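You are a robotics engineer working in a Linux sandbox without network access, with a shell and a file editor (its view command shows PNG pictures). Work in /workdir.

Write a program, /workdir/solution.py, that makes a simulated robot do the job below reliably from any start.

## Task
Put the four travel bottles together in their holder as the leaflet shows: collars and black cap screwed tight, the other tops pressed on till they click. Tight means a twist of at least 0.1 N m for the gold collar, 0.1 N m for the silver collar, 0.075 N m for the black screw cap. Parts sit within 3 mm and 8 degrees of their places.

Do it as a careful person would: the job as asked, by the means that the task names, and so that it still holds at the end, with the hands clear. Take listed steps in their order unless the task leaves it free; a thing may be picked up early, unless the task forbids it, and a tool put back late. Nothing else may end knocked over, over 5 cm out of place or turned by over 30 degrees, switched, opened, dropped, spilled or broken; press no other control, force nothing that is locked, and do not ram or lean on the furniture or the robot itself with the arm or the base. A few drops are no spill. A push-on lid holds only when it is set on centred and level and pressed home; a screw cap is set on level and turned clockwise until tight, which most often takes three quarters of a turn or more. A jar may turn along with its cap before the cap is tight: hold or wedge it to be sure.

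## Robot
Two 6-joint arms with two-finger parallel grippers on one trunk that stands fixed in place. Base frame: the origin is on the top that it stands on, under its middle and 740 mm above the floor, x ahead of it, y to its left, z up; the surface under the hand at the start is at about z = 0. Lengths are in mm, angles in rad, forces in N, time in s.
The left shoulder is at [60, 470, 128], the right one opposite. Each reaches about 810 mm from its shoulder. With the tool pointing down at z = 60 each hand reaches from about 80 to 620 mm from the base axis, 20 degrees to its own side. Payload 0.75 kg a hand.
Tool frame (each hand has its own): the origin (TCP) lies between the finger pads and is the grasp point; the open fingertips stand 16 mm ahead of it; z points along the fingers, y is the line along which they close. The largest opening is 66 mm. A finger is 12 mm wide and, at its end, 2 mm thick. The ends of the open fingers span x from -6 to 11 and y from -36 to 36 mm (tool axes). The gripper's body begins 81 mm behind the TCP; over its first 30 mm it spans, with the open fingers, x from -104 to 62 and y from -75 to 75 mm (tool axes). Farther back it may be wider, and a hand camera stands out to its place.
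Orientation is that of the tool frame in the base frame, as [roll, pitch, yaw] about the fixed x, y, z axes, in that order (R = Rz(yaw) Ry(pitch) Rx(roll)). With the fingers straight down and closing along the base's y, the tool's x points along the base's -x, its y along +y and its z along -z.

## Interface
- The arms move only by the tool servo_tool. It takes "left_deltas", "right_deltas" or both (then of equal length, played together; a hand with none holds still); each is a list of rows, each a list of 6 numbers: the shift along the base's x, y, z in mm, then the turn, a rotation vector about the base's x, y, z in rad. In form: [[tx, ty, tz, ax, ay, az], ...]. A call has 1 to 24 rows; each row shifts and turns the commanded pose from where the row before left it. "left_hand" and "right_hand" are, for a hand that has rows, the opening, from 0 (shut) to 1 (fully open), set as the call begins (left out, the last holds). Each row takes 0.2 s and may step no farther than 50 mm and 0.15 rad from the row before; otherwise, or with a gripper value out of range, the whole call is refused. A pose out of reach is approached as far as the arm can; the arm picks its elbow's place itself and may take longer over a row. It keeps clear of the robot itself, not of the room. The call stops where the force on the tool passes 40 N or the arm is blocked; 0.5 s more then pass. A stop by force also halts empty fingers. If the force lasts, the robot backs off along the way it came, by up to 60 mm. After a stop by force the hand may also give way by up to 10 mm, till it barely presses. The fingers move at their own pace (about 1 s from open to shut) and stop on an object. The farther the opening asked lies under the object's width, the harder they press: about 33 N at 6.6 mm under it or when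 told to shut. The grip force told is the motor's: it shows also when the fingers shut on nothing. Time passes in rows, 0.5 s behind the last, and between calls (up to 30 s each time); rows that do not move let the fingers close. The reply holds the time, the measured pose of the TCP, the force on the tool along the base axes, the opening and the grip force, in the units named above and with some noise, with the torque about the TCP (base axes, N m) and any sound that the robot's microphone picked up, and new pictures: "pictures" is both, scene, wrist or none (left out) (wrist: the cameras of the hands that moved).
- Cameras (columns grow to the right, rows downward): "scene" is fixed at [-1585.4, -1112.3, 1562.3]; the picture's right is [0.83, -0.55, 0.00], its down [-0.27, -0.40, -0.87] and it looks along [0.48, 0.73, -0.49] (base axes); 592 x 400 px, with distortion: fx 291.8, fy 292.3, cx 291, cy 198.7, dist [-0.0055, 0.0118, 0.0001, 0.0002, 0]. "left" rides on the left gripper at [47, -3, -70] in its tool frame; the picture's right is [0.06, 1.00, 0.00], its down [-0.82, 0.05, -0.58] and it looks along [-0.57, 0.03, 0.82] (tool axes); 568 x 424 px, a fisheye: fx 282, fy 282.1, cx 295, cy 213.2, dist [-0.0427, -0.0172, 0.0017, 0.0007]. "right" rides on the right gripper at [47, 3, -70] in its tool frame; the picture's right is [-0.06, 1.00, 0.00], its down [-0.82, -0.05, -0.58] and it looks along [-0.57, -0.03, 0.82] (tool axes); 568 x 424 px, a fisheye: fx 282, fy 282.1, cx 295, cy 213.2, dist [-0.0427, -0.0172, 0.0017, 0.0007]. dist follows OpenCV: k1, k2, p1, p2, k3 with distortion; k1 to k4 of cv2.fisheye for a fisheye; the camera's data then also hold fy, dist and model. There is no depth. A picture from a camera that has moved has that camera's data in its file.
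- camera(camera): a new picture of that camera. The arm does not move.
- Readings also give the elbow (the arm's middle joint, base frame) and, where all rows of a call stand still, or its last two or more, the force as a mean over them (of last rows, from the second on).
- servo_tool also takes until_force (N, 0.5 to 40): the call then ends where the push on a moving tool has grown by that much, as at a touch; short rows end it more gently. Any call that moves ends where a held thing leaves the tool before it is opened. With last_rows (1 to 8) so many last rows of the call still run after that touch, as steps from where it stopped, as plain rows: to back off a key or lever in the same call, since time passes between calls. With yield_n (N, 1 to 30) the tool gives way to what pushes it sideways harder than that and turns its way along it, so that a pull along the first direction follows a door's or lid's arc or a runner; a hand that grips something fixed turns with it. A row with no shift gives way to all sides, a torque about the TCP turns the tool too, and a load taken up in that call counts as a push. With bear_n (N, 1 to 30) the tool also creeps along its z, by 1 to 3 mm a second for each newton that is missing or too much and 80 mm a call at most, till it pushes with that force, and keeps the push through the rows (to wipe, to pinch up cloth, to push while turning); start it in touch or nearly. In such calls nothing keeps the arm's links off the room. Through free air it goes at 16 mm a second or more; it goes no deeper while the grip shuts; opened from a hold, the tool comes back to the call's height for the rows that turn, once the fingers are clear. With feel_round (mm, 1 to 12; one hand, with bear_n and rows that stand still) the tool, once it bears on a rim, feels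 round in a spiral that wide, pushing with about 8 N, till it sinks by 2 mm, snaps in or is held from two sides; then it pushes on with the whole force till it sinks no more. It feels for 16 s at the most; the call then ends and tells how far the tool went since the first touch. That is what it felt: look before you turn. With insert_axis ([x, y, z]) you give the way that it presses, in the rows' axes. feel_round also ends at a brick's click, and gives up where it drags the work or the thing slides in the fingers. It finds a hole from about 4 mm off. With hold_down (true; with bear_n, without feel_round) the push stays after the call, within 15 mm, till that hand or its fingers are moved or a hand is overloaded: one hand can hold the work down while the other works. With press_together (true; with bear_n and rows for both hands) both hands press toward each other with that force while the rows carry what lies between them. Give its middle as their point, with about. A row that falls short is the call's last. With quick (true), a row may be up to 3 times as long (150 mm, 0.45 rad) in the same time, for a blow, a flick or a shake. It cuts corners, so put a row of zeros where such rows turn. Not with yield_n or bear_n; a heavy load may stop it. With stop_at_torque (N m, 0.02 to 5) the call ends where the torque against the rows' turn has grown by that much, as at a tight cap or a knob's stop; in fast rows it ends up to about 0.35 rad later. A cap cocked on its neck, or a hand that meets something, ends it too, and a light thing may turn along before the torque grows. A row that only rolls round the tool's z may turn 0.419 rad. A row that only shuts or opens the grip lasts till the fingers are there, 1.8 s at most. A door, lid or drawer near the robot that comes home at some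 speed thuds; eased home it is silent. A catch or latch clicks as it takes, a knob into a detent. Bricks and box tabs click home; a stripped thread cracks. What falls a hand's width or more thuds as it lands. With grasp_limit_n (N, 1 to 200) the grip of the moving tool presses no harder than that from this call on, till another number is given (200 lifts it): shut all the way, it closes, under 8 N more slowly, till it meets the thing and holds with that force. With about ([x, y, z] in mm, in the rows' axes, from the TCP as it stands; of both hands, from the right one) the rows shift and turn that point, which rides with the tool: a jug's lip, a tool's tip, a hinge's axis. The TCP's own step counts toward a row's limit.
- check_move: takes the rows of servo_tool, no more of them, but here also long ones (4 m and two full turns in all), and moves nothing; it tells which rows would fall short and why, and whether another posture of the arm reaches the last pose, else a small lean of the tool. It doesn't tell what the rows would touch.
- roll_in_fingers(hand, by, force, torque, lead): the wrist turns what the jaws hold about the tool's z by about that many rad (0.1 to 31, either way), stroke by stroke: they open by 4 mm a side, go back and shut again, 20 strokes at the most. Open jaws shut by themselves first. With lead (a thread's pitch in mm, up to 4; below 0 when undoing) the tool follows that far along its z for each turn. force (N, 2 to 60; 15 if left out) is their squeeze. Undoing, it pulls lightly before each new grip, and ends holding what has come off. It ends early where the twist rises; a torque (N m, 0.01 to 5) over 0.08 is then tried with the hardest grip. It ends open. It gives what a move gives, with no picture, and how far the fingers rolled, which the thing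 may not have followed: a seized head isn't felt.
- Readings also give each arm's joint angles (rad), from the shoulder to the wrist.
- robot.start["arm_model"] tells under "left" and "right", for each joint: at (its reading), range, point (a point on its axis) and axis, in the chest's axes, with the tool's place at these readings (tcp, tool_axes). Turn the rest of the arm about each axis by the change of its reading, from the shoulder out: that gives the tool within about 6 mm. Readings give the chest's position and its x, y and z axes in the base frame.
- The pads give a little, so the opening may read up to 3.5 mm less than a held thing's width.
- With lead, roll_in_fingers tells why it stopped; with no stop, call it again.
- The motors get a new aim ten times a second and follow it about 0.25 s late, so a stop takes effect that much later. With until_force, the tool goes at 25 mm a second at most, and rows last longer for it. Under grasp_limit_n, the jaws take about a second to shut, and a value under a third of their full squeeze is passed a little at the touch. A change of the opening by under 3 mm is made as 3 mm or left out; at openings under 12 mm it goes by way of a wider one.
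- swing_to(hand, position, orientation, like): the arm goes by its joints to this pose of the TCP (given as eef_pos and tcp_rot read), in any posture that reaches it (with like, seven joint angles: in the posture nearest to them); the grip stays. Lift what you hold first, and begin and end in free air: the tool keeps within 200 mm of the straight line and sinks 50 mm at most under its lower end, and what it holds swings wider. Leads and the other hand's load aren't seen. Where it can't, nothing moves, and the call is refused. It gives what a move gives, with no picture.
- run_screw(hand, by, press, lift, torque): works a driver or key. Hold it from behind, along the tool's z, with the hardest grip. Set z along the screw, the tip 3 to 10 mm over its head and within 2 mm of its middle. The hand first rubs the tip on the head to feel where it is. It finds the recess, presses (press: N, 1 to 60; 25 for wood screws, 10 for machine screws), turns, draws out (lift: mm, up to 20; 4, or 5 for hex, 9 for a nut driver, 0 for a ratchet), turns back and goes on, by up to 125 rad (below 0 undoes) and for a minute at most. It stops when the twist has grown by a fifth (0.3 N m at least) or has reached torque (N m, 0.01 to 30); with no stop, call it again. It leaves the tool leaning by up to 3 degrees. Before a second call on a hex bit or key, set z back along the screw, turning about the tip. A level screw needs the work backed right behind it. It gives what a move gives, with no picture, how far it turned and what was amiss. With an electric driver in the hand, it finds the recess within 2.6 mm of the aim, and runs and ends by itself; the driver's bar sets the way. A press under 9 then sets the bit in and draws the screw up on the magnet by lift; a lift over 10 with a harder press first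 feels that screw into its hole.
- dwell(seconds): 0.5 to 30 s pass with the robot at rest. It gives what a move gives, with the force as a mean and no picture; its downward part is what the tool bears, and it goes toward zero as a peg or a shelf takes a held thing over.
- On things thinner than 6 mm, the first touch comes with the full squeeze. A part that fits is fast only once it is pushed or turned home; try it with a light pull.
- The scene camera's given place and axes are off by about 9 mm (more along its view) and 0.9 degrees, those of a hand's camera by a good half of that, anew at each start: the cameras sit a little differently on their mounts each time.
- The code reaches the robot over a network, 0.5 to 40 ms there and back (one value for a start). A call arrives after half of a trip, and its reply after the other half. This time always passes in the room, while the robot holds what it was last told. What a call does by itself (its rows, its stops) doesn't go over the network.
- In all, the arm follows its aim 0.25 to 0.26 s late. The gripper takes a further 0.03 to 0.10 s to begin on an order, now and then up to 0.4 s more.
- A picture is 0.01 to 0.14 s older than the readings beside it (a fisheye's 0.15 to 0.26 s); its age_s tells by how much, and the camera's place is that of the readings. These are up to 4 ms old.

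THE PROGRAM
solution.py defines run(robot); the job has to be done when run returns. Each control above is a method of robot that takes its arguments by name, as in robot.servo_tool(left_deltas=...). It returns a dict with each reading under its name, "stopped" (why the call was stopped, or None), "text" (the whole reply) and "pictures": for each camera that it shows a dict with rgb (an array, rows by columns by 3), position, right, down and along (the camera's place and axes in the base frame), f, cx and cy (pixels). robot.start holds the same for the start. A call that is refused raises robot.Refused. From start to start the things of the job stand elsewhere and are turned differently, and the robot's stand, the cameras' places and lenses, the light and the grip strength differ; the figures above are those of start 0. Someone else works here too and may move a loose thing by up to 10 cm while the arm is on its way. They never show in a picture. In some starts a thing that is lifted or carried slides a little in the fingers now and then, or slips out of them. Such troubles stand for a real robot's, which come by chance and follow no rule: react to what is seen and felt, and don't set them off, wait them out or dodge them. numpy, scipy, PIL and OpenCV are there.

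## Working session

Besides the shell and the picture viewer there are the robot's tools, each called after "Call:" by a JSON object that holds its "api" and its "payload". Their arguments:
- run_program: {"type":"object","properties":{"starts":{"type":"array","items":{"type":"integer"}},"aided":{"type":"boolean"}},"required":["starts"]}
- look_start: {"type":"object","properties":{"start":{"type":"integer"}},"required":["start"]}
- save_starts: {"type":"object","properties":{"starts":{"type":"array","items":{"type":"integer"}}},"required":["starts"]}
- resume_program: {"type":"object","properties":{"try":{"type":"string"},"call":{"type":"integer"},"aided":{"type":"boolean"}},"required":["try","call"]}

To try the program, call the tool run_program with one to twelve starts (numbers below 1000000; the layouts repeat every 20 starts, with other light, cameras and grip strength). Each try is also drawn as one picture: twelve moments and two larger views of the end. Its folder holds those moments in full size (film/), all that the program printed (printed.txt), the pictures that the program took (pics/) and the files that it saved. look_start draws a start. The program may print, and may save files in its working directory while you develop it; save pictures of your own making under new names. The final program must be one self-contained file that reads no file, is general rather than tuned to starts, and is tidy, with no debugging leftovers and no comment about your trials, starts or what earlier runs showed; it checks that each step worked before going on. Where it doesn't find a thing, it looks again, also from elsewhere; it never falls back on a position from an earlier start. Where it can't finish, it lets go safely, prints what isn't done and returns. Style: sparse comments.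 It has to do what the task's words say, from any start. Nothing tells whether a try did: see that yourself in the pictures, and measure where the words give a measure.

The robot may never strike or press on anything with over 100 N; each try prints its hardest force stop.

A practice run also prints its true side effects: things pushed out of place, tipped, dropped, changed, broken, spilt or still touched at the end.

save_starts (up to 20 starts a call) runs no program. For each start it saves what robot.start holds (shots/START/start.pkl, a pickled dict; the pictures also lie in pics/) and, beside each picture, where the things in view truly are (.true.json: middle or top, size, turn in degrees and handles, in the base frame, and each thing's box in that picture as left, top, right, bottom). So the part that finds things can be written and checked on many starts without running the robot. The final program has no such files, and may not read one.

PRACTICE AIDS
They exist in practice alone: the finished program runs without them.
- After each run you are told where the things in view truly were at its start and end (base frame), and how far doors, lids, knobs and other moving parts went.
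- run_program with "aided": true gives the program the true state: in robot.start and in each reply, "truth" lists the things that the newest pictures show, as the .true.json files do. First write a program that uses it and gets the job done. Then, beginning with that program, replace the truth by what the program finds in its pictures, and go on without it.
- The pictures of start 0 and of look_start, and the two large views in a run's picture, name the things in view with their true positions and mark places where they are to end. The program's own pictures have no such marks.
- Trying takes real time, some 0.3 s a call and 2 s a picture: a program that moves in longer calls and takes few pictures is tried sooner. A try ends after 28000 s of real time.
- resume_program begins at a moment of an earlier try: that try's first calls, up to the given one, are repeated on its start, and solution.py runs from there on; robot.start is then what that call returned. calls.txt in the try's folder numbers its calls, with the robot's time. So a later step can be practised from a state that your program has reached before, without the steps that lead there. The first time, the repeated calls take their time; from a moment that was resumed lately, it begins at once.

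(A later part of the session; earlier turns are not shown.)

```bash
cd /workdir && cat src/d_search.py src/d_sight.py src/e_arm.py
```

```text
# ---------------------------------------------------------------- finding things

CELL = 3.
GRID = np.dstack(np.meshgrid(np.arange(-45, 720, CELL), np.arange(-600, 600, CELL), indexing='ij')).astype(np.float32)


def main_look(shape):
    return LOOK_NAMES[int(np.median(shape.edges[:, 14]))]


class Search:
    """Lays the views over one another on a level plane, leaving out what known things cover."""

    def __init__(self, scene, views):
        self.scene, self.views = scene, views
        self.cameras = [scene.camera(view)[0] for view in views]
        self.rays = {view.h: view.lens.rays(3) for view in views}
        self.free = []
        for view in views:
            self.free.append(np.ones(self.rays[view.h].shape[:2], np.uint8))
            for shape, T in scene.others(view):
                self.cover(len(self.free) - 1, shape, T)

    def cover(self, i, shape, T):
        rays = self.rays[self.views[i].h]
        self.free[i] &= np.isinf(crossings(shape, T, rays.reshape(-1, 3), 3.)).reshape(rays.shape[:2])

    def exclude(self, body):
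        for i, camera in enumerate(self.cameras):
            self.cover(i, body.shape, inv(camera) @ body.T)

    def layers(self, z):
        for view, camera, free in zip(self.views, self.cameras, self.free):
            into = inv(camera).astype(np.float32)
            P = GRID @ into[:3, :2].T + (into[:3, 2] * np.float32(z) + into[:3, 3])
            uv = view.lens.project(P)
            weight = view.lens.shows(uv) * sample(free, uv / 3, cv2.INTER_NEAREST) * (norm(P) / 300) ** -3
            yield to_hsv(sample(view.rgb, uv) / view.grey), weight

    def evidence(self, z, look, rule=None):
        """How much each cell looks like `look`, and how well it is seen."""
        total, seen = 0, 0
        for hsv, weight in self.layers(z):
            like = likeness(hsv, LOOKS[look])
            if rule:
                like = like * rule(hsv[..., 2], like * weight)
            total, seen = total + like * weight, seen + weight
        return total / (seen + .02), seen / (seen + .05)

    def fixture(self, body, scales=(1.,)):
        """The best match of the body's plan view: score, pose, scale."""
        z, look, rectangles = PLANS[body.name]
        like, seen = self.evidence(z, look, brightest if look == 'wood' else lambda v, _: ramp(v, 1.05, 1.2))
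        field, best = ((2 * like - 1) * seen).astype(np.float32), (-np.inf,)
        x, y = np.meshgrid(np.arange(-70, 71, CELL), np.arange(-240, 241, CELL), indexing='ij')
        for yaw in np.arange(-10, 11, 2) * DEG:
            for scale in scales:
                u, v = (x * math.cos(yaw) + y * math.sin(yaw)) / scale, (y * math.cos(yaw) - x * math.sin(yaw)) / scale
                plan = np.zeros(x.shape, np.float32)
                for cx, cy, hx, hy, weight in rectangles:
                    plan[(abs(u - cx) < hx) & (abs(v - cy) < hy)] = weight
                score = cv2.filter2D(field, -1, plan / abs(plan).sum(), borderType=cv2.BORDER_CONSTANT)
                if score.max() > best[0]:
                    spot = GRID[np.unravel_index(score.argmax(), score.shape)]
                    best = score.max(), pose(rz(yaw), [*spot, 0]), scale
        return best

    def spots(self, part, z, size):
        """Places that look like the part, the likeliest first."""
        look = main_look(part.shape)
        rules = {'white': lambda v, _: ramp(against_ground(v), 1.03, 1.12),
                 'silver': lambda v, _: ramp(abs(against_ground(v) - 1), .1, .25)}
        like = self.evidence(z, look, rules.get(look))[0].astype(np.float32)
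        near, far = (cv2.GaussianBlur(like, (0, 0), k * size / CELL) for k in (.3, 1.))
        score = near - far
        peaks = np.argwhere((score == cv2.dilate(score, np.ones((7, 7)))) & (score > .06))
        return sorted(((score[i, j], GRID[i, j]) for i, j in peaks), key=lambda p: -p[0])


def brightest(v, weight):
    strong = weight > .1 * weight.max()
    return ramp(v / np.percentile(v[strong], 80), .65, .8) if strong.any() else 0


def against_ground(v):
    return v * 128 / np.maximum(cv2.medianBlur(np.clip(v * 128, 0, 255).astype(np.uint8), 19), 1)
UPRIGHT, LYING, INVERTED = 0, 90, 180


class Part(Body):
    """Its origin is the middle of its lower end, and its z points to its upper end."""

    def __init__(self, name, shape, stance):
        super().__init__(name, shape)
        self.usual, self.square = stance, name in POCKETS
        self.height, self.width = shape.high[2], 2 * shape.high[0]
        self.on = None

    @property
    def stance(self):
        return UPRIGHT if self.T[2, 2] > .75 else INVERTED if self.T[2, 2] < -.75 else LYING

    @property
    def middle(self):
        return apply(self.T, self.shape.centre)

    def resting(self, stance, spot, yaw):
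        R = rz(yaw) @ ry(stance * DEG)
        return pose(R, np.r_[spot - (R @ self.shape.centre)[:2], -(self.shape.corners @ R[2]).min()])

    def doubt(self, T, shift, turn, about=None):
        """Covariance of the pose, from deviations about the part's middle or another point."""
        A = carry_over(T[:3, 3] - (apply(T, self.shape.centre) if about is None else about))
        return A @ spread(shift, turn) @ A.T

    def guesses(self, stance, spot):
        yaws = range(0, 360, 30) if stance == LYING else range(0, 90, 18) if self.square else [0]
        for yaw in yaws:
            T = self.resting(stance, spot, yaw * DEG)
            yield T, self.doubt(T, (4, 4, .2), (.2, .2, 12 * (len(yaws) > 1)))


class Sight:
    """Finds things in the pictures and keeps the scene up to date."""

    def __init__(self, link):
        self.holder, self.rack, self.leaflet = Body('holder', HOLDER), Body('rack', RACK), Body('leaflet', LEAFLET)
        lying = 'blue cap', 'red bulb', 'black screw cap', 'roller ball'
        self.parts = {name: Part(name, shape, LYING if name in lying else UPRIGHT) for name, shape in SHAPES.items()}
        self.scene = Scene(link, [self.holder, self.rack, self.leaflet, *self.parts.values()])

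    def track(self, view, body, image=None, leeway=None, least=.55):
        """Takes the body's place in this picture into the scene. It may have moved by `leeway` since last seen."""
        scene, image = self.scene, view.image() if image is None else image
        fit, moved = scene.fit(view, image, body), False
        if leeway is not None and fit.count and fit.quality < .85:
            loose = scene.fit(view, image, body, leeway)
            if loose.count > .7 * fit.count and loose.quality > fit.quality + .15:
                fit, moved = loose, True
        fit.taken = fit.count >= 12 and fit.quality > least and fit.surprise < 40
        if fit.taken:
            fit.moved = leeway is not None and (moved or scene.mismatch(view, body, fit) > 22)
            if fit.moved:
                scene.loosen(body, leeway)
            scene.absorb(view, body, fit)
        return fit

    def calibrate(self, views):
        """Finds the holder, and from it each arm's errors. False unless both cameras have seen it well."""
        scene, holder, found = self.scene, self.holder, []
        for view in views:
            search = Search(scene, [view])
            score, T, scale = search.fixture(holder, (.92, 1, 1.08))
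            if score > .4:
                camera = search.cameras[0]
                T = shifted(T, (camera[:3, 3] - T[:3, 3] - 26 * UP) * (1 - 1 / scale))
                fit = Fit(view.lens, view.image(), HOLDER, inv(camera) @ T, spread(5, 3), scene.others(view))
                if fit.quality > .65 and fit.count > 120:
                    found.append((view, fit, (camera @ fit.T)[:2, 3]))
        spot = np.median([f[2] for f in found] or [(0, 0)], 0)
        found = [f for f in found if norm(f[2] - spot) < 90]
        if any(sum(f[0].h == h for f in found) < 2 for h in HANDS):
            return False
        scene.put(holder, pose(p=[*spot, 0]), spread((50, 50, 0), (0, 0, 5)))
        for h in HANDS:
            for view in [v for v in views if v.h == h][:3]:
                self.track(view, scene.jaws[h])
        prior = scene.P.copy()
        for view, fit, _ in found:
            soft = np.linalg.inv(np.eye(6) + fit.information @ spread(1, 1.5))
            fit.information, fit.pull = soft @ fit.information, soft @ fit.pull
            scene.absorb(view, holder, fit)
        for _ in range(2):
            fits = [(view, scene.fit(view, view.image(), holder, spread(1, .3))) for view in views]
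            scene.P = prior.copy()
            for view, fit in fits:
                if fit.quality > .6 and fit.count > 60:
                    scene.absorb(view, holder, fit)
        return True

    def find_fixtures(self, views):
        scene = self.scene
        search = Search(scene, views)
        score, T, _ = search.fixture(self.rack)
        if score < .3:
            return False
        scene.put(self.rack, T, spread((4, 4, 0), (0, 0, 2)))
        if sum(self.track(view, self.rack).taken for view in self.nearest(views, T[:3, 3], 8)) < 2:
            self.rack.T = None
            return False
        search.exclude(self.rack)
        score, T, _ = search.fixture(self.leaflet)
        if score > .3:
            scene.put(self.leaflet, T, spread(0, 0))
        return True

    def nearest(self, views, point, n):
        ranked = []
        for view in views:
            P = apply(inv(self.scene.camera(view)[0]), point)
            hidden = any(crossings(shape, T, P[None], 2.)[0] < .6 for shape, T in self.scene.others(view))
            if view.lens.shows(view.lens.project(P), 15) and not hidden:
                ranked.append((norm(P) / unit(P)[2] ** .5, view))
        return [view for _, view in sorted(ranked, key=lambda r: r[0])[:n]]

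    def try_spot(self, part, views, stances, spot):
        """How well the part fits there in the best of its poses; the scene is left with that pose."""
        scene, views = self.scene, self.nearest(views, np.r_[spot, 10], 4)
        if not views:
            return 0.
        images, memo, ranked = [view.image() for view in views], scene.memo(), []
        for stance in stances:
            for T, noise in part.guesses(stance, spot):
                scene.put(part, T, noise)
                fit = scene.fit(views[0], images[0], part)
                ranked.append((fit.count and fit.quality + .3 * fit.filled - .002 * fit.surprise, T, noise))
        best = 0., scene.memo()
        for _, T, noise in sorted(ranked, key=lambda r: -r[0])[:3]:
            scene.restore(memo)
            scene.put(part, T, noise)
            fits = [self.track(view, part, image, least=.4) for view, image in zip(views, images)]
            score = sum(f.count ** .5 * f.quality * ramp(f.filled, .2, .6) * math.exp(-f.surprise / 100)
                        for f in fits if f.count) / (1 + sum(f.count ** .5 for f in fits))
            if score > best[0]:
                best = score, scene.memo()
        scene.restore(best[1])
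        return best[0]

    def find(self, part, search, stances):
        scene, best = self.scene, (.45, None)
        memo = scene.memo()
        for stance in stances:
            z = (part.width if stance == LYING else part.height) / 2
            spots = search.spots(part, z, part.width)
            for strength, spot in spots[:4]:
                if strength < .35 * spots[0][0]:
                    break
                score = self.try_spot(part, search.views, [stance], spot)
                if score > best[0]:
                    best = score, scene.memo()
                scene.restore(memo)
        part.score = best[0]
        if best[1]:
            scene.restore(best[1])
            search.exclude(part)
        return part.T is not None
# ---------------------------------------------------------------- driving soft joints with friction

STIFFNESS = np.array([43., 265., 227., 10.4, 37., 10.4])
JITTER = np.array([2, 3, 4, 2.5, 3.5, 3.5]) / 1000
TICK = .00153


class Link:
    """The robot and its latest readings."""

    def __init__(self, robot):
        self.robot, self.reply, self.heard = robot, robot.start, ''

    def call(self, control, **arguments):
        self.reply = getattr(self.robot, control)(**arguments)
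        self.heard += ' '.join(line for line in self.reply['text'].splitlines() if 'sound' in line)
        return self.reply

    def joints(self, h):
        return np.delete(np.array(self.reply[h + '_joint angles'], float), 2)

    def opening(self, h):
        return self.reply[h + '_opening']


def paced(length, top):
    """Shares of the way after each row: a brisk start and a gentle arrival, so that no joint overshoots."""
    start, end = (.3, .6), (.04, .12, .25, .45, .7)
    for n in range(1, 999):
        steps = np.full(n, top)
        steps[:2] = np.minimum(steps[:2], start[:n])
        steps[::-1][:5] = np.minimum(steps[::-1][:5], end[:n])
        if steps.sum() >= length:
            break
    return np.cumsum(steps) / steps.sum()


def in_rows(twist):
    return np.maximum(norm(twist[..., :3]) / 48, norm(twist[..., 3:]) / .145)


class Arm:
    """Joint-space control. The aim leads each joint by its sag and by its frictional play, both learnt on the way."""
    COMMAND, PLAY, SAG, REST = slice(0, 6), slice(6, 12), slice(12, 18), slice(18, 24)

    def __init__(self, link, h):
        self.link, self.h = link, h
        self.x = np.r_[np.zeros(6), 4.5, 11, 8.5, 2.5, 2.5, 4.5, 0, 3, 2.2, 20, 15, 0, np.zeros(6)] / 1000
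        self.P = np.diag(np.r_[np.zeros(6), 1.5, 3, 3, 1.5, 1.5, 1.5, 0, .7, 1, 10, 12, 0, np.full(6, 2)] ** 2) / 1e6
        self.forget_aim()

    @property
    def q(self):
        return self.link.joints(self.h)

    @property
    def play(self):
        return np.maximum(self.x[self.PLAY], .001)

    def sag(self, q):
        return self.x[self.SAG] * gravity_load(self.h, q) + self.x[self.REST]

    @property
    def lead(self):
        return self.aim - self.q + self.sag(self.q)

    def forget_aim(self):
        self.aim = self.q - self.sag(self.q)
        self.P[:6], self.P[:, :6] = 0, 0
        self.P[:6, :6] = spread(5, 1)

    def send(self, aims, still=1, opening=None, pictures='none', **options):
        """Plays the aims as rows; false if the robot broke off."""
        rows, last = [], fk(self.h, self.aim)
        for aim in aims:
            T = fk(self.h, aim)
            step = twist_to(last, T)
            n = int(in_rows(step) / 1.02) + 1
            rows += [(step / n).tolist()] * n
            last, self.aim = T, aim
        rows += [[0.] * 6] * still
        if opening is not None:
            options[self.h + '_hand'] = min(1., opening / STROKE)
        for k in range(0, len(rows), 24):
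            reply = self.link.call('servo_tool', **{self.h + '_deltas': rows[k:k + 24]}, **options,
                                   pictures=pictures if k + 24 >= len(rows) else 'none')
            if reply['stopped'] or 'as far as the arm can' in reply['text']:
                self.forget_aim()
                return False
        return True

    def follow(self, path, free=True, **options):
        """Takes the joints through `path`; `free` tells that nothing is touched on the way."""
        start, play = self.q, self.play
        lead, turned, aims = np.zeros(6), start, []
        for q in path:
            going = abs(q - turned) > .6 * TICK
            lead = np.where(going, np.sign(q - turned) * play, lead)
            turned = np.where(going, q, turned)
            aims.append(q - self.sag(q) + lead)
        if not self.send(aims, **options):
            return False
        if free:
            self.learn(self.q - start, lead)
        return True

    def learn(self, moved, lead):
        kept = math.exp(-norm(moved) / .5 - .03)
        self.x[self.REST] *= kept
        self.P[self.REST] *= kept
        self.P[:, self.REST] *= kept
        self.P[self.REST, self.REST] += np.eye(6) * (1 - kept ** 2) * .002 ** 2
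        slid = (abs(moved) > 1.5 * TICK) & (moved * lead > 0)
        side = np.sign(np.where(slid, lead, self.lead))
        mixed = np.eye(6)
        mixed[3:, 3:] = fk(self.h, self.aim)[:3, :3]
        rates = np.linalg.solve(jacobian(self.h, self.aim), mixed)
        H = np.c_[rates, -np.diag(side), np.diag(gravity_load(self.h, self.q)), np.eye(6)]
        sigma = np.hypot(JITTER, .3 * self.play * ramp(norm(moved), .03, .3))
        sigma[~slid & (abs(self.lead) < self.play + JITTER)] = 1
        gain = self.P @ H.T @ np.linalg.inv(H @ self.P @ H.T + np.diag(sigma ** 2))
        step = gain @ (side * self.play - self.lead)
        self.P -= gain @ H @ self.P
        self.x[6:] += step[6:]
        self.aim = self.aim + rates @ step[:6]

    def run(self, postures, speed=1., **options):
        """Follows the line through the postures at `speed` times the longest row."""
        postures = np.array([self.q, *postures])
        poses = [fk(self.h, q) for q in postures]
        way = np.cumsum([0] + [in_rows(twist_to(a, b)) + 1e-6 for a, b in zip(poses, poses[1:])])
        at = paced(way[-1], speed) * way[-1]
        return self.follow(np.array([np.interp(at, way, column) for column in postures.T]).T, **options)
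```

```bash
cd /workdir && cat src/f_room.py src/g_hand.py src/h_desk.py
```

```text
# ---------------------------------------------------------------- keeping clear

def finger_points():
    depth, points = (-16, 36, 52, 80), []
    for z in (16, 12, 8, 3, -3, -10, -18, -27, -36, -46, -56, -68):
        x0, x1, y0, y1 = (np.interp(-z, depth, v) for v in
                          ((-6, -22, -26, -24), (10, 21, 26, 24), (0, 5, 7, 7), (2.5, 24, 27, 27)))
        points += [(x, y, z) for x in np.linspace(x0, x1, 3 if z > -15 else 4) for y in (y0, y1)]
    return np.array(points)


def skin(shape, spacing):
    points = []
    for solid in shape.solids:
        low, high = solid.corners.min(0), solid.corners.max(0)
        grid = np.stack(np.meshgrid(*[np.linspace(a, b, int((b - a) / spacing) + 2) for a, b in zip(low, high)]), -1)
        points.append(grid[((grid == low) | (grid == high)).any(-1)])
    return np.vstack(points)


FINGER_POINTS, WRIST_POINTS = finger_points(), skin(WRIST_PARTS, 24)
STANDING = [(Shape(turned(None, (0, 55), (900, 55), n=12)), np.eye(4))] + [
    (Shape(turned(None, (0, 100), (25, 100), n=12), turned(None, (25, 65), (170, 65), n=12)),
     pose(p=shoulder(h) * [1, 1, 0])) for h in HANDS]


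def distance_to(points, shapes, limit):
    """Each point's distance to the nearest of the placed shapes, where that is under `limit`."""
    nearest, low, high = np.full(len(points), float(limit)), points.min(0) - limit, points.max(0) + limit
    for shape, T in shapes:
        centre, half = apply(T, shape.centre), abs(T[:3, :3]) @ (shape.high - shape.centre)
        if (centre + half > low).all() and (centre - half < high).all():
            near = np.nonzero((abs(points - centre) < half + limit).all(1))[0]
            if len(near):
                nearest[near] = np.minimum(nearest[near], shape.distance((points[near] - T[:3, 3]) @ T[:3, :3]))
    return nearest


class Room:
    """How far a hand keeps from everything else."""

    def __init__(self, scene):
        self.scene, self.unknown = scene, []

    def shapes(self, skip=()):
        return STANDING + self.unknown + [(b.shape, b.T) for b in self.scene.bodies
                                          if b.T is not None and not b.hand and b not in skip]

    def gap(self, tool, opening, skip=(), load=None, floor=0., limit=20.):
        """The least clearance of the hand, and of its load (a shape and its pose in the tool), in mm."""
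        fingers = FINGER_POINTS + [0, opening / 2, 0]
        near = np.vstack([fingers, fingers * [1, -1, 1]] + ([apply(load[1], load[0].corners[::2])] if load else []))
        near, far = apply(tool, near), apply(tool, WRIST_POINTS)
        points, room = np.vstack([near, far]), np.r_[np.zeros(len(near)), np.full(len(far), 6.)]
        return min((distance_to(points, self.shapes(skip), limit + 6) - room).min(), limit,
                   near[:, 2].min() + floor, far[:, 2].min() - 6)

    def arm_gap(self, h, q):
        _, joints, _ = chain(h, q)
        points = joints[2] + np.linspace(0, 1, 9)[:, None] * (joints[3] - joints[2])
        return min(distance_to(points, self.shapes()[len(STANDING):], 70).min(), points[:, 2].min()) - 45
# ---------------------------------------------------------------- one hand

PAD = np.array([0, 0, 10.])


class Trouble(Exception):
    pass


def between(a, b, step=.04):
    n = int(abs(b - a).max() / step) + 1
    return [a + (b - a) * k / n for k in range(1, n + 1)]


class Hand:
    """Moves in the scene's true coordinates."""

    def __init__(self, link, h, sight, room):
        self.link, self.h, self.sight, self.scene, self.room = link, h, sight, sight.scene, room
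        self.arm = Arm(link, h)

    @property
    def tool(self):
        return self.scene.tool(self.h)[0]

    @property
    def opening(self):
        return self.link.opening(self.h)

    @property
    def held(self):
        return next((b for b in self.scene.bodies if b.hand == self.h and b.T is not None), None)

    def gap_at(self, q, opening):
        load = self.held and (self.held.shape, self.held.T)
        return min(self.room.gap(self.scene.tool(self.h, q)[0], opening, load=load), self.room.arm_gap(self.h, q))

    def raised(self, q, by):
        """The posture that much higher, drawn in toward the shoulder as far as need be."""
        T = fk(self.h, q)
        inward = unit((shoulder(self.h) - T[:3, 3]) * [1, 1, 0])
        for back in (0, 25, 50, 80, -40, 120) if by else ():
            higher = ik(self.h, shifted(T, by * UP + back * inward))
            if slack(higher) > 0:
                return higher
        return q

    def route(self, goal, opening):
        start, best = self.arm.q, (-np.inf, None)
        ends = [(fk(self.h, q)[:3, 3], .6 * self.gap_at(q, opening)) for q in (start, goal)]
        for z, via in [(z, via) for via in (False, True) for z in (0, 110, 160, 210, 270, 330)]:
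            a, b = (self.raised(q, max(0, z - p[2])) for q, (p, _) in zip((start, goal), ends))
            middle = (a + b) / 2
            corners = [start, a, self.raised(np.r_[middle[0], -.3, 1.7, 0, 1.5, middle[5]], 0) if via else middle, b, goal]
            path = [q for u, v in zip(corners, corners[1:]) for q in between(u, v)]
            spare = 1.
            for q in path:
                here = fk(self.h, q)[:3, 3]
                wanted = min([16] + [gap + .15 * norm(here - p) for p, gap in ends])
                spare = min(spare, self.gap_at(q, opening) - wanted)
                if spare < min(best[0], 0):
                    break
            if spare > best[0]:
                best = spare, path
            if spare >= 0:
                break
        if best[0] < -10:
            raise Trouble('no clear way')
        return best[1]

    def travel(self, goal, opening=None, look=False):
        """Takes the joints to `goal` through free air."""
        path = self.route(goal, max(self.opening, opening or 0))
        if not self.arm.run(path, .75 if self.held else .95, opening=opening, pictures='wrist' if look else 'none'):
            raise Trouble('stopped on the way')

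    def line_to(self, goal):
        start = self.tool
        twist = twist_to(start, goal)
        n = int(max(norm(twist[:3]) / 8, norm(twist[3:]) / .05)) + 1
        path = [self.scene.joints_for(self.h, nudged(start, twist * k / n)) for k in range(1, n + 1)]
        if any(q is None for q in path):
            raise Trouble('out of reach')
        return path

    def move(self, goal, speed=.35, look=False, **options):
        return self.arm.run(self.line_to(goal), speed, pictures='wrist' if look else 'none', **options)

    def rise(self, by, **options):
        return self.move(shifted(self.tool, by * UP), **options)

    def miss(self, goal, point):
        """The twist from the tool's pose to `goal`, about a point that rides with the tool."""
        return twist_to(self.tool @ pose(p=point), goal @ pose(p=point))

    def ease(self, goal, point=PAD, speed=.15, look=False, **options):
        """A short move. The waist follows small steps poorly, so it keeps still where the wrist can stand in."""
        path = self.line_to(goal)
        J = carry_over(goal[:3, :3] @ point) @ jacobian(self.h, path[-1])
        weights = np.array([1, 1, 1, 20, 20, 20])
        step = np.r_[1, np.linalg.lstsq(J[:, 1:] * weights[:, None], -J[:, 0] * weights, rcond=None)[0]]
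        if norm((J @ step)[3:]) * abs(path[-1][0] - self.arm.q[0]) < DEG:
            path = [q + step * (self.arm.q[0] - q[0]) for q in path]
        return self.arm.run(path, speed, pictures='wrist' if look else 'none', **options)

    def settle(self, goal, point=PAD, within=1., height=1.2, tries=6):
        for _ in range(tries):
            miss = self.miss(goal, point)
            if norm(miss[:2]) < within and abs(miss[2]) < height and norm(miss[3:]) < 1.6 * DEG:
                break
            self.ease(goal, point)

    def push(self, force, rows=4, roll=0., **options):
        """Leads the joints by as much as it takes to bear down with that force, rolling the tool meanwhile."""
        arm = self.arm
        q = arm.q + [0, 0, 0, 0, 0, SIDE[self.h] * roll]
        lead = jacobian(self.h, q)[2] * -force / 1000 / STIFFNESS
        aim = q - arm.sag(q) + lead + np.clip(2 * lead, -arm.play, arm.play)
        return arm.send([arm.aim + (aim - arm.aim) * k / rows for k in range(1, rows + 1)], **options)

    def view(self):
        """The picture that came with the last move, or a new one."""
        pictures = self.link.reply.get('pictures', {})
        picture = pictures.pop(self.h, None) or self.link.robot.camera(camera=self.h)['pictures'][self.h]
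        return self.scene.view(self.h, picture)

    def grip(self, opening, force=200, rows=3, look=False):
        self.arm.send([], rows, opening, 'wrist' if look else 'none', grasp_limit_n=force)
# ---------------------------------------------------------------- looking round with both hands

# Tool stations for the right hand (mirrored for the left): x, y, z, heading, tilt.
STATIONS = [(250, -110, 230, 25, 0), (300, -20, 210, 55, 15), (170, -60, 200, 0, 20), (400, -130, 220, 10, 0),
            (470, -300, 220, 0, 10), (400, -430, 220, -15, 0), (260, -380, 220, 0, -5), (140, -240, 220, 20, -12)]
PARKED = (250, -480, 260, 0, 0)


def station(h, x, y, z, heading, tilt):
    return ik(h, pose(tool_axes(SIDE[h] * heading * DEG, tilt * DEG), [x, SIDE[h] * y, z]))


def strain(q):
    """How awkward a posture is."""
    return 3 * ramp(slack(q), .25, 0) ** 2 + .25 * q[3] ** 2 + .04 * q[5] ** 2 + ramp(q[4], .7, .15)


class Desk:
    """Both hands. Only one works at a time, while the other is parked."""

    def __init__(self, robot):
        self.link = Link(robot)
        self.sight = Sight(self.link)
        self.scene, self.parts = self.sight.scene, self.sight.parts
        self.room = Room(self.scene)
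        self.hands = {h: Hand(self.link, h, self.sight, self.room) for h in HANDS}
        self.active = 'left'

    def use(self, h):
        if h != self.active:
            self.hands[self.active].travel(station(self.active, *PARKED), STROKE)
            self.active = h
        return self.hands[h]

    def survey(self):
        views = []
        for h in (OTHER[self.active], self.active):
            hand = self.use(h)
            for place in STATIONS:
                hand.travel(station(h, *place), STROKE, look=True)
                views.append(hand.view())
        return views

    def look_at(self, point, headings, distance=130., slopes=(35, 50, 20)):
        """Takes a camera that far from the point, looking along one of the headings; None if neither can get there."""
        best = np.inf, None, None
        for h in HANDS:
            for heading in headings:
                for k, slope in enumerate(slopes):
                    for aside in (0, -20, 20):
                        sightline = tool_axes(heading, slope * DEG)[:, 2]
                        R = tool_axes(heading + aside * DEG, (slope - 25) * DEG)
                        tool = pose(R, point - distance * sightline - R @ self.scene.mount(h)[:3, 3])
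                        q = ik(h, tool)
                        if slack(q) > .05:
                            cost = strain(q) + .4 * k + .3 * abs(aside) / 20 + .7 * (h != self.active)
                            q = self.scene.joints_for(h, tool) if cost < best[0] else None
                            if q is not None and self.hands[h].gap_at(q, STROKE) > 12:
                                best = cost, h, q
        if best[1]:
            hand = self.use(best[1])
            hand.travel(best[2], STROKE, look=True)
            return hand.view()
```

```bash
cd /workdir && cat src/i_job.py dev/m_exp2.py dev/harness.py build.py
```

```text
# ---------------------------------------------------------------- the job

class Step:
    """Where a part goes and how it is handled.

    seat: height of its lower end over the bottle's foot (a bottle's: over the table); rest: how far above that it
    comes to rest before it is fixed; gates: the heights above the seat at which it has to pass a rim;
    at, width, depth: where on the part, and how far along the tool's z, it is gripped.
    """

    def __init__(self, name, bottle, seat, rest, gates, at, width, depth, fixing=None, onto=None):
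        self.name, self.bottle, self.seat, self.rest, self.gates = name, bottle, seat, rest, gates
        self.at, self.width, self.depth, self.fixing, self.onto = at, width, depth, fixing, onto or bottle

    def hold(self, lean):
        """The part's pose in the tool, whose z leans that far from the part's axis."""
        R = tool_axes(0, lean * DEG).T
        return pose(R, [0, 0, self.depth] - self.at * R[:, 2])


STEPS = [
    Step('spray bottle', None, 8, 0, [18], 68, 19.2, 10), Step('dropper bottle', None, 8, 0, [18], 62, 16.2, 10),
    Step('roller bottle', None, 8, 0, [18], 68, 14.2, 10), Step('dabber bottle', None, 8, 0, [18], 48, 16.2, 10),
    Step('spray pump', 'spray bottle', 12.5, 0, [61.5, 7.5], 71, 12.1, 10),
    Step('pipette', 'dropper bottle', 10.5, 0, [57.5], 67, 8.2, 10),
    Step('roller ball', 'roller bottle', 66, 1, [8], 14, 14, 12.5, 'press'),
    Step('glass stopper', 'dabber bottle', 12, 1, [42, 8], 54, 17.3, 9, 'press'),
    Step('gold collar', 'spray bottle', 63, 6, [35, 13], 10, 27.2, 11.5, 'screw'),
    Step('silver collar', 'dropper bottle', 57, 6, [27, 14], 8.5, 24, 10.5, 'screw'),
    Step('black screw cap', 'roller bottle', 61, 6, [28, 13], 18, 22, 10, 'screw'),
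    Step('spray head', 'spray bottle', 91, 2, [7], 8.5, 14, 10.5, 'press', 'spray pump'),
    Step('red bulb', 'dropper bottle', 72, 2, [12], 17, 17.8, 11.5, 'press', 'pipette'),
    Step('blue cap', 'spray bottle', 65, 2, [40, 12], 30, 33.7, 7, 'press')]
SPINS = np.arange(0, 360, 15)
PECKS = [(0, 0), (0, 0), (1, 0), (-1, 0), (0, 1), (0, -1), (2, 0), (-2, 0), (1, 1), (-1, -1), (1, -1), (-1, 1),
         (3, 0), (-3, 0)]


class Grasp:
    def __init__(self, cost, h, lean, hold, pick, put):
        self.cost, self.h, self.lean, self.hold, self.pick, self.put = cost, h, lean, hold, pick, put


class Job(Desk):
    def target(self, step):
        if step.bottle:
            bottle, mate = self.parts[step.bottle].T, self.parts[step.onto]
            aside = apply(inv(bottle) @ mate.T, [0, 0, mate.height])[:2] if mate.on else (0, 0)
            return bottle @ pose(p=(*aside, step.seat))
        return self.sight.holder.T @ pose(p=(0, POCKETS[step.name][0], step.seat))

    def rating(self, h, step, tool, lift):
        """The cost of working at this tool pose; infinite where it is out of reach or too tight."""
        if tool[2, 2] > -.4 or slack(ik(h, tool)) < -.03:
            return np.inf
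        gap = self.room.gap(tool, step.width + 8, [self.parts[step.name]], floor=6, limit=10)
        postures = [self.scene.joints_for(h, shifted(tool, z * UP)) for z in (0, lift)] if gap > 1 else [None]
        if min(map(slack, postures)) < .04 or self.room.arm_gap(h, postures[0]) < 10:
            return np.inf
        return max(map(strain, postures)) + 4 * ramp(gap, 7, 0) ** 2

    def ratings(self, h, step, T, hold, lift):
        tools = [T @ pose(rz(spin * DEG)) @ inv(hold) for spin in SPINS]
        return np.array([self.rating(h, step, tool, lift) + 6 * tool[2, 1] ** 2 if abs(tool[2, 1]) < .45 else np.inf
                         for tool in tools])

    def plan(self, step, start, goal, lifts, leans):
        """The cheapest grasp that takes the part from `start` to `goal`."""
        best = Grasp(np.inf, *[None] * 5)
        for lean in leans:
            hold, extra = step.hold(lean), (lean / 40) ** 2
            for h in HANDS:
                if extra > best.cost:
                    continue
                costs = self.ratings(h, step, start, hold, lifts[0])
                if costs.min() + extra < best.cost:
                    costs = costs[:, None] + self.ratings(h, step, goal, hold, lifts[1]) + extra + .3 * (h != self.active)
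                    if self.parts[step.name].square:
                        costs[(SPINS[:, None] - SPINS) % 90 > 0] = np.inf
                    i, j = np.unravel_index(costs.argmin(), costs.shape)
                    if costs[i, j] < best.cost:
                        best = Grasp(costs[i, j], h, lean, hold, SPINS[i] * DEG, SPINS[j] * DEG)
        return best

    def leeway(self, part):
        """How far the part may have moved unnoticed."""
        if part.hand:
            return part.doubt(part.T, (2, .3, 2), (.7, 6, 3 * part.square), PAD)
        if part.on:
            return part.doubt(part.T, (1, 1, .1), (.2, .2, 2)) if part.square else part.doubt(part.T, (1, 1, 2), (1, 1, 0))
        return part.doubt(part.T, (2, 2, .2), (0, 0, 5 * (part.square or part.stance == LYING)))

    def observe(self, hand, *focus):
        """Updates the scene from the hand's camera; tells which of the parts in focus were seen."""
        view, sight = hand.view(), self.sight
        image, eye = view.image(), self.scene.camera(view)[0][:3, 3]
        if view.openings[hand.h] > STROKE - .5:
            sight.track(view, self.scene.jaws[hand.h], image)
        for body in (sight.holder, sight.rack):
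            if norm(body.T[:3, 3] - eye) < 330:
                sight.track(view, body, image)
        return [sight.track(view, part, image, self.leeway(part), .5).taken for part in focus]

    def hover(self, hand, tool, least, opening):
        """The lowest posture above the tool pose that has room all round."""
        found = None
        for z in range(int(least), int(least) + 100, 12):
            q = self.scene.joints_for(hand.h, shifted(tool, z * UP))
            found = found if q is None else q
            if q is None or hand.gap_at(q, opening) > 11:
                break
        if found is None:
            raise Trouble('out of reach')
        return found

    def roomy(self, step, tool):
        """The widest handy opening that leaves the fingers room."""
        for extra in (18, 14, 11):
            if self.room.gap(tool, step.width + extra, [self.parts[step.name]], floor=6) > 3:
                return step.width + extra
        return step.width + 8

    def take(self, step, grasp, force=200):
        part, hand = self.parts[step.name], self.use(grasp.h)

        def goal(z=0.):
            return shifted(part.T @ pose(rz(grasp.pick)) @ inv(grasp.hold), z * UP)

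        opening = self.roomy(step, goal())
        hand.travel(self.hover(hand, goal(), 30, opening), opening, look=True)
        if not self.observe(hand, part)[0]:
            raise Trouble('not where it was')
        hand.move(goal(part.height - step.at + 9 if part.stance == UPRIGHT else part.width / 2 + 10), look=True)
        if not self.observe(hand, part)[0]:
            raise Trouble('not where it was')
        hand.ease(goal(), speed=.2)
        hand.settle(goal())
        hand.grip(0, force, 6)
        if abs(hand.opening + 1 - step.width) > 3:
            hand.grip(opening)
            hand.rise(40)
            raise Trouble('missed')
        self.scene.put_in_hand(part, hand.h, 0.)
        self.scene.loosen(part, part.doubt(part.T, (.3, 1.5, .3), (2, 1, 1), PAD))
        self.centre(step, part)
        return hand

    def centre(self, step, part):
        """A gripped part has its axis midway between the fingers."""
        H = np.array([carry_over(z * part.T[:3, 2])[1] for z in (step.at - 10, step.at + 10)])
        self.scene.know(part, H, -np.array([apply(part.T, [0, 0, z])[1] for z in (step.at - 10, step.at + 10)]), [.3, .3])

    def stack(self, step):
        """The step's bottle and what is on it."""
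        return [p for p in self.parts.values() if p.on and not p.hand and step.bottle in (p.name, p.on.name)]

    def jostled(self, step):
        """A touched bottle may have shifted in its pocket, with all that is on it."""
        stack = self.stack(step)
        rows = np.zeros((len(self.scene.P), 6))
        for part in stack:
            rows[part.at] = carry_over(part.T[:3, 3] - stack[0].T[:3, 3])
        self.scene.P += rows @ spread((.6, .6, 0), (0, 0, 1)) @ rows.T

    def insert(self, step, hand, spin):
        """Takes the held part down past each rim. Where it lands on one, it is lifted and tried a little aside."""
        part = self.parts[step.name]
        watch = self.stack(step) + [part]

        def goal(z, aside=(0, 0, 0)):
            return shifted(self.target(step) @ pose(rz(spin)) @ inv(part.T), z * UP + aside)

        hand.travel(self.hover(hand, goal(0), step.gates[0] + 18, hand.opening), look=True)
        self.observe(hand, *watch)
        for gate in step.gates:
            for k, (ahead, across) in enumerate(PECKS):
                point = apply(part.T, [0, 0, min(step.gates[0] - gate, step.at)])
                left = unit(hand.tool[:3, 1] * [1, 1, 0])
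                aside = across * left + ahead * cross(left, UP)
                hand.ease(goal(gate + 4, aside), point, .2, look=True, free=not k and gate == step.gates[0])
                self.observe(hand, *watch)
                hand.settle(goal(gate + 4, aside), point, .9, 2)
                low = max(gate - 6, step.rest - 2)
                hand.ease(goal(low, aside), point, .1, free=False)
                miss = hand.miss(goal(0), point)
                PECK(step, hand, gate, k, miss, left)
                if -miss[2] < gate - 3:
                    break
                self.jostled(step)
            else:
                raise Trouble('will not go in')
        hand.rise(hand.miss(goal(step.rest - 2), PAD)[2], speed=.12, free=False)
        self.jostled(step)
        return -hand.miss(goal(0), PAD)[2]

    def release(self, step, hand, parent):
        part = self.parts[step.name]
        hand.push(0, 1)
        hand.grip(self.roomy(step, hand.tool), rows=2)
        self.scene.let_go(part, 0.)
        part.on = parent
def vertical(d, step, roll=None):
    part = d.parts[step.name]; hold = step.hold(0); best = Grasp(np.inf, *[None]*5)
    for h in HANDS:
        c = d.ratings(h, step, part.T, hold, 25) + .3 * (h != d.active)
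        if c.min() < best.cost: best = Grasp(c.min(), h, 0, hold, SPINS[c.argmin()] * DEG, 0)
    return best
def press(d, step, hand):
    for F in (8, 14, 20, 26, 31):
        q0 = hand.tool; ok = hand.push(F, still=2, pictures='wrist'); note(d.scene, hand.view(), step.name + ',' + step.bottle)
        log('  push', F, ok, twist_to(q0, hand.tool)[:3].round(1), ft(hand), tr(step.name), tr(step.bottle), d.link.heard)
        if d.link.heard or not ok: break
    d.link.heard = ''
def screw(d, step, hand):
    s = SIDE[hand.h]; total = 0; z0 = hand.tool[2, 3]; tight = 0
    for stroke in range(4):
        hand.grip(0, 15, 6)
        while s * hand.arm.q[5] < 2.6 and tight < 3:
            q = hand.arm.q[5]; by = min(.7, 2.8 - s * q); hand.push(5, 5, by, still=0, pictures='wrist'); total += s * (hand.arm.q[5] - q)
            m = hand.link.reply[hand.h + '_moment'][2]; tight += abs(m) > .25
            log('  turn %.2f z %.1f lead %.0f' % (total, hand.tool[2, 3] - z0, s * hand.arm.lead[5] * 1e3), ft(hand), tr(step.name), tr(step.bottle), d.link.heard); d.link.heard = ''
        if tight >= 3: break
        hand.push(0, 1); T = hand.tool; hand.grip(step.width + 10, rows=2)
        q = hand.arm.q; q[5] = -2.8 * s; hand.arm.run(between(hand.arm.q, q, .1), .95)
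        T = pose(T[:3, :3] @ rz(-s * (T is None or hand.link.joints(hand.h)[5] * 0 + 0)), T[:3, 3]); hand.settle(pose(hand.tool[:3, :3], T[:3, 3]), within=.7)
def main(robot):
    d = Job(robot); V = dev_setup(d); sg, sc = d.sight, d.scene
    for n in HOLES: d.parts[n].on = sg.rack
    for step in STEPS:
        part = d.parts[step.name]; t = _time.process_time()
        if part.T is None: continue
        lift = {'spray pump': 72, 'pipette': 68, 'glass stopper': 52}.get(step.name, 30)
        g = d.plan(step, part.T, d.target(step), (lift + 3, step.gates[0] + 20), (0, 15, -15, 30, 45) if part.stance == UPRIGHT else (60, 52, 45, -45, -52, -60))
        log(step.name, 'plan %.2f' % g.cost, g.h, g.lean, '%.1fs' % (_time.process_time() - t), tr(step.name))
        if g.h is None: continue
        try:
            hand = d.take(step, g, 15 if step.name == 'red bulb' else 200); part.on = None; hand.rise(lift, free=False)
            log('held', ft(hand), 'in hand', twist_to(g.hold @ pose(rz(-g.pick)), part.T)[:3], np.degrees(cross(g.hold[:3,2], part.T[:3,2])))
            short = d.insert(step, hand, g.put - g.pick); log('short %.1f' % short, ft(hand))
            if step.fixing and g.lean:
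                d.release(step, hand, d.parts[step.bottle]); sc.put_on(part, part.on, inv(part.on.T) @ d.target(step) @ pose(p=(0, 0, step.rest)), spread((.5,.5,3), (1,1,0)))
                hand.rise(35, look=True); d.observe(hand, *d.stack(step)); log('rests', apply(inv(d.target(step)), part.T[:3,3]), tr(step.name), tr(step.bottle))
                hand = d.take(step, vertical(d, step))
            if step.fixing: {'press': press, 'screw': screw}[step.fixing](d, step, hand)
            d.release(step, hand, d.parts[step.bottle] if step.bottle else sg.holder)
            sc.put_on(part, part.on, inv(part.on.T) @ d.target(step), spread((.6,.6,.1), (.2,.2,2)) if part.square else spread((.5,.5,3), (1,1,0)))
            hand.rise(35, look=True); d.observe(hand, *(d.stack(step) or [part]))
            log('done', apply(inv(d.target(step)), part.T[:3,3]), tr(step.name), tr(step.bottle))
        except Trouble as e:
            log('TROUBLE', e)
            hand = d.hands[d.active]
            if hand.held: break
run = harness(main)
import pickle as _pk, sys as _sys, time as _time, traceback as _tb
np.set_printoptions(precision=2, suppress=True, linewidth=220)
REC = None
class Rec:
    def __init__(s, robot):
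        global REC; REC = s
        s._r = robot; s.start = robot.start; s.Refused = robot.Refused; s.f = open('calls.pkl', 'wb'); s.n = 0; s.truth = {}; s.last = robot.start; s.g = open('looks.pkl', 'wb'); s.ctl = open('ctl.txt', 'w', buffering=1)
        _pk.dump(('start', {}, robot.start), s.f)
        for t in robot.start.get('truth') or []: s.truth[t['name']] = t
    def __getattr__(s, name):
        def call(**k):
            r = getattr(s._r, name)(**k); s.n += 1
            _pk.dump((name, k, r), s.f); s.f.flush()
            for t in r.get('truth') or []: s.truth[t['name']] = t
            if 'time_s' in r: s.last = r
            if r.get('stopped'): print('   STOP', s.n, name, r['stopped'])
            for l in r.get('text', '').splitlines():
                if not l.startswith(('stop', 'time_s', 'left_', 'right_', 'chest', 'left joints', 'right joints')) and name != 'camera' and l.strip(): print('   TEXT', s.n, l[:300])
            return r
        return call
def log(*a): print(f'[{REC.n} {REC.last["time_s"]:.0f}s]', *a)
_follow = Arm.follow
def _f(s, path, free=True, **o):
    q0 = s.q; ok = _follow(s, path, free, **o)
    print(REC.n, s.h[0], len(path), int(free), 'mv', ((path[-1]-q0)*1e3).round().astype(int), 'err', ((s.q-path[-1])*1e3).round().astype(int), 'mm', twist_to(fk(s.h,path[-1]),fk(s.h,s.q))[:3].round(1), 'lead', (s.lead*1e3).round().astype(int), 'play', (s.play*1e3).round(1), file=REC.ctl)
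    return ok
Arm.follow = _f
_view = Scene.view
def _v(s, h, p):
    v = _view(s, h, p); v.idx = REC.n; return v
Scene.view = _v
def note(scene, view, tag=''):
    _pk.dump((view.idx, view.h, tag, scene.x.copy(), dict(scene.seen_from), [(b.T, b.hand) for b in scene.bodies]), REC.g); REC.g.flush()
def harness(main):
    def run(robot):
        out = _sys.stdout; _sys.stdout = open('out.txt', 'w', buffering=1); t = _time.process_time()
        try: main(Rec(robot))
        except Exception: _tb.print_exc(file=_sys.stdout); print(_tb.format_exc()[-600:], file=out)
        print('cpu', _time.process_time() - t); _sys.stdout = out
    return run
def dev_setup(d):
    """survey, then truth-assisted spots"""
    V = d.survey(); sg, sc = d.sight, d.scene; tr = REC.truth
    log('cal', sg.calibrate(V), sg.find_fixtures(V))
    if sg.rack.T is None:
        sc.put(sg.rack, pose(p=[tr['spray pump']['centre'][0], tr['spray pump']['centre'][1]-67.5+3, 0]), spread((5,5,0),(0,0,1.5)))
        print([round(sg.track(v, sg.rack, least=.4).quality,2) for v in sg.nearest(V, sg.rack.T[:3,3], 8)])
    if sg.leaflet.T is None: sc.put(sg.leaflet, pose(p=[tr['bottle leaflet']['centre'][0]-96.5, tr['bottle leaflet']['centre'][1], 0]), spread(0,0))
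    d.room.unknown = [(Shape(box((-25,25),(-200,200),(0,130))), pose(p=[sg.rack.T[0,3]+320, -480, 0])), (Shape(box((700,800),(-900,900),(0,900))), np.eye(4))]
    for n, y in HOLES.items(): sc.put_on(d.parts[n], sg.rack, pose(p=[0, y, {'spray pump':8,'pipette':12,'glass stopper':28}[n]]), spread((1,1,.3),(1,1,0)))
    off = apply(sg.rack.T, [0,67.5,0])[:2] - tr['spray pump']['centre'][:2]
    for n, p in d.parts.items():
        if n in HOLES: continue
        if n not in tr: print('no truth', n); continue
        s = sg.try_spot(p, V, [p.usual], np.array(tr[n]['centre'][:2]) + off*.7)
        print('   %-16s %.2f' % (n, s), None if p.T is None else p.middle - tr[n]['centre'])
    return V
def tr(n):
    t = REC.truth.get(n); return t and '(%g %g z%g yaw%g tilt%g)' % (*t['centre'][:2], t['foot_top_z'][0], t['yaw'], t['tilt'])
def ft(hand):
    r = hand.link.reply; return 'F%s M%s op %.1f %.0fN' % (np.round(r.get(hand.h + '_mean force', r[hand.h + '_ft_force'])).astype(int), np.array(r[hand.h + '_moment']), hand.opening, r[hand.h + '_finger_force'])
def PECK(step, hand, gate, k, miss, left):
    log('  peck gate', gate, k, 'at (%.1f %.1f) z %.1f' % (-miss[:3] @ cross(left, UP), -miss[:3] @ left, -miss[2]), 'turn', np.degrees(miss[3:]).round(1), ft(hand))
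import sys, glob
src = '\n\n'.join(open(f).read() for f in sorted(glob.glob('/workdir/src/*.py')))
open('/workdir/dev/lib.py', 'w').write(src)
if len(sys.argv) > 1:
    src += '\n\n' + open('/workdir/dev/harness.py').read() + '\n\n' + open(sys.argv[1]).read()
open('/workdir/solution.py', 'w').write(src)
```

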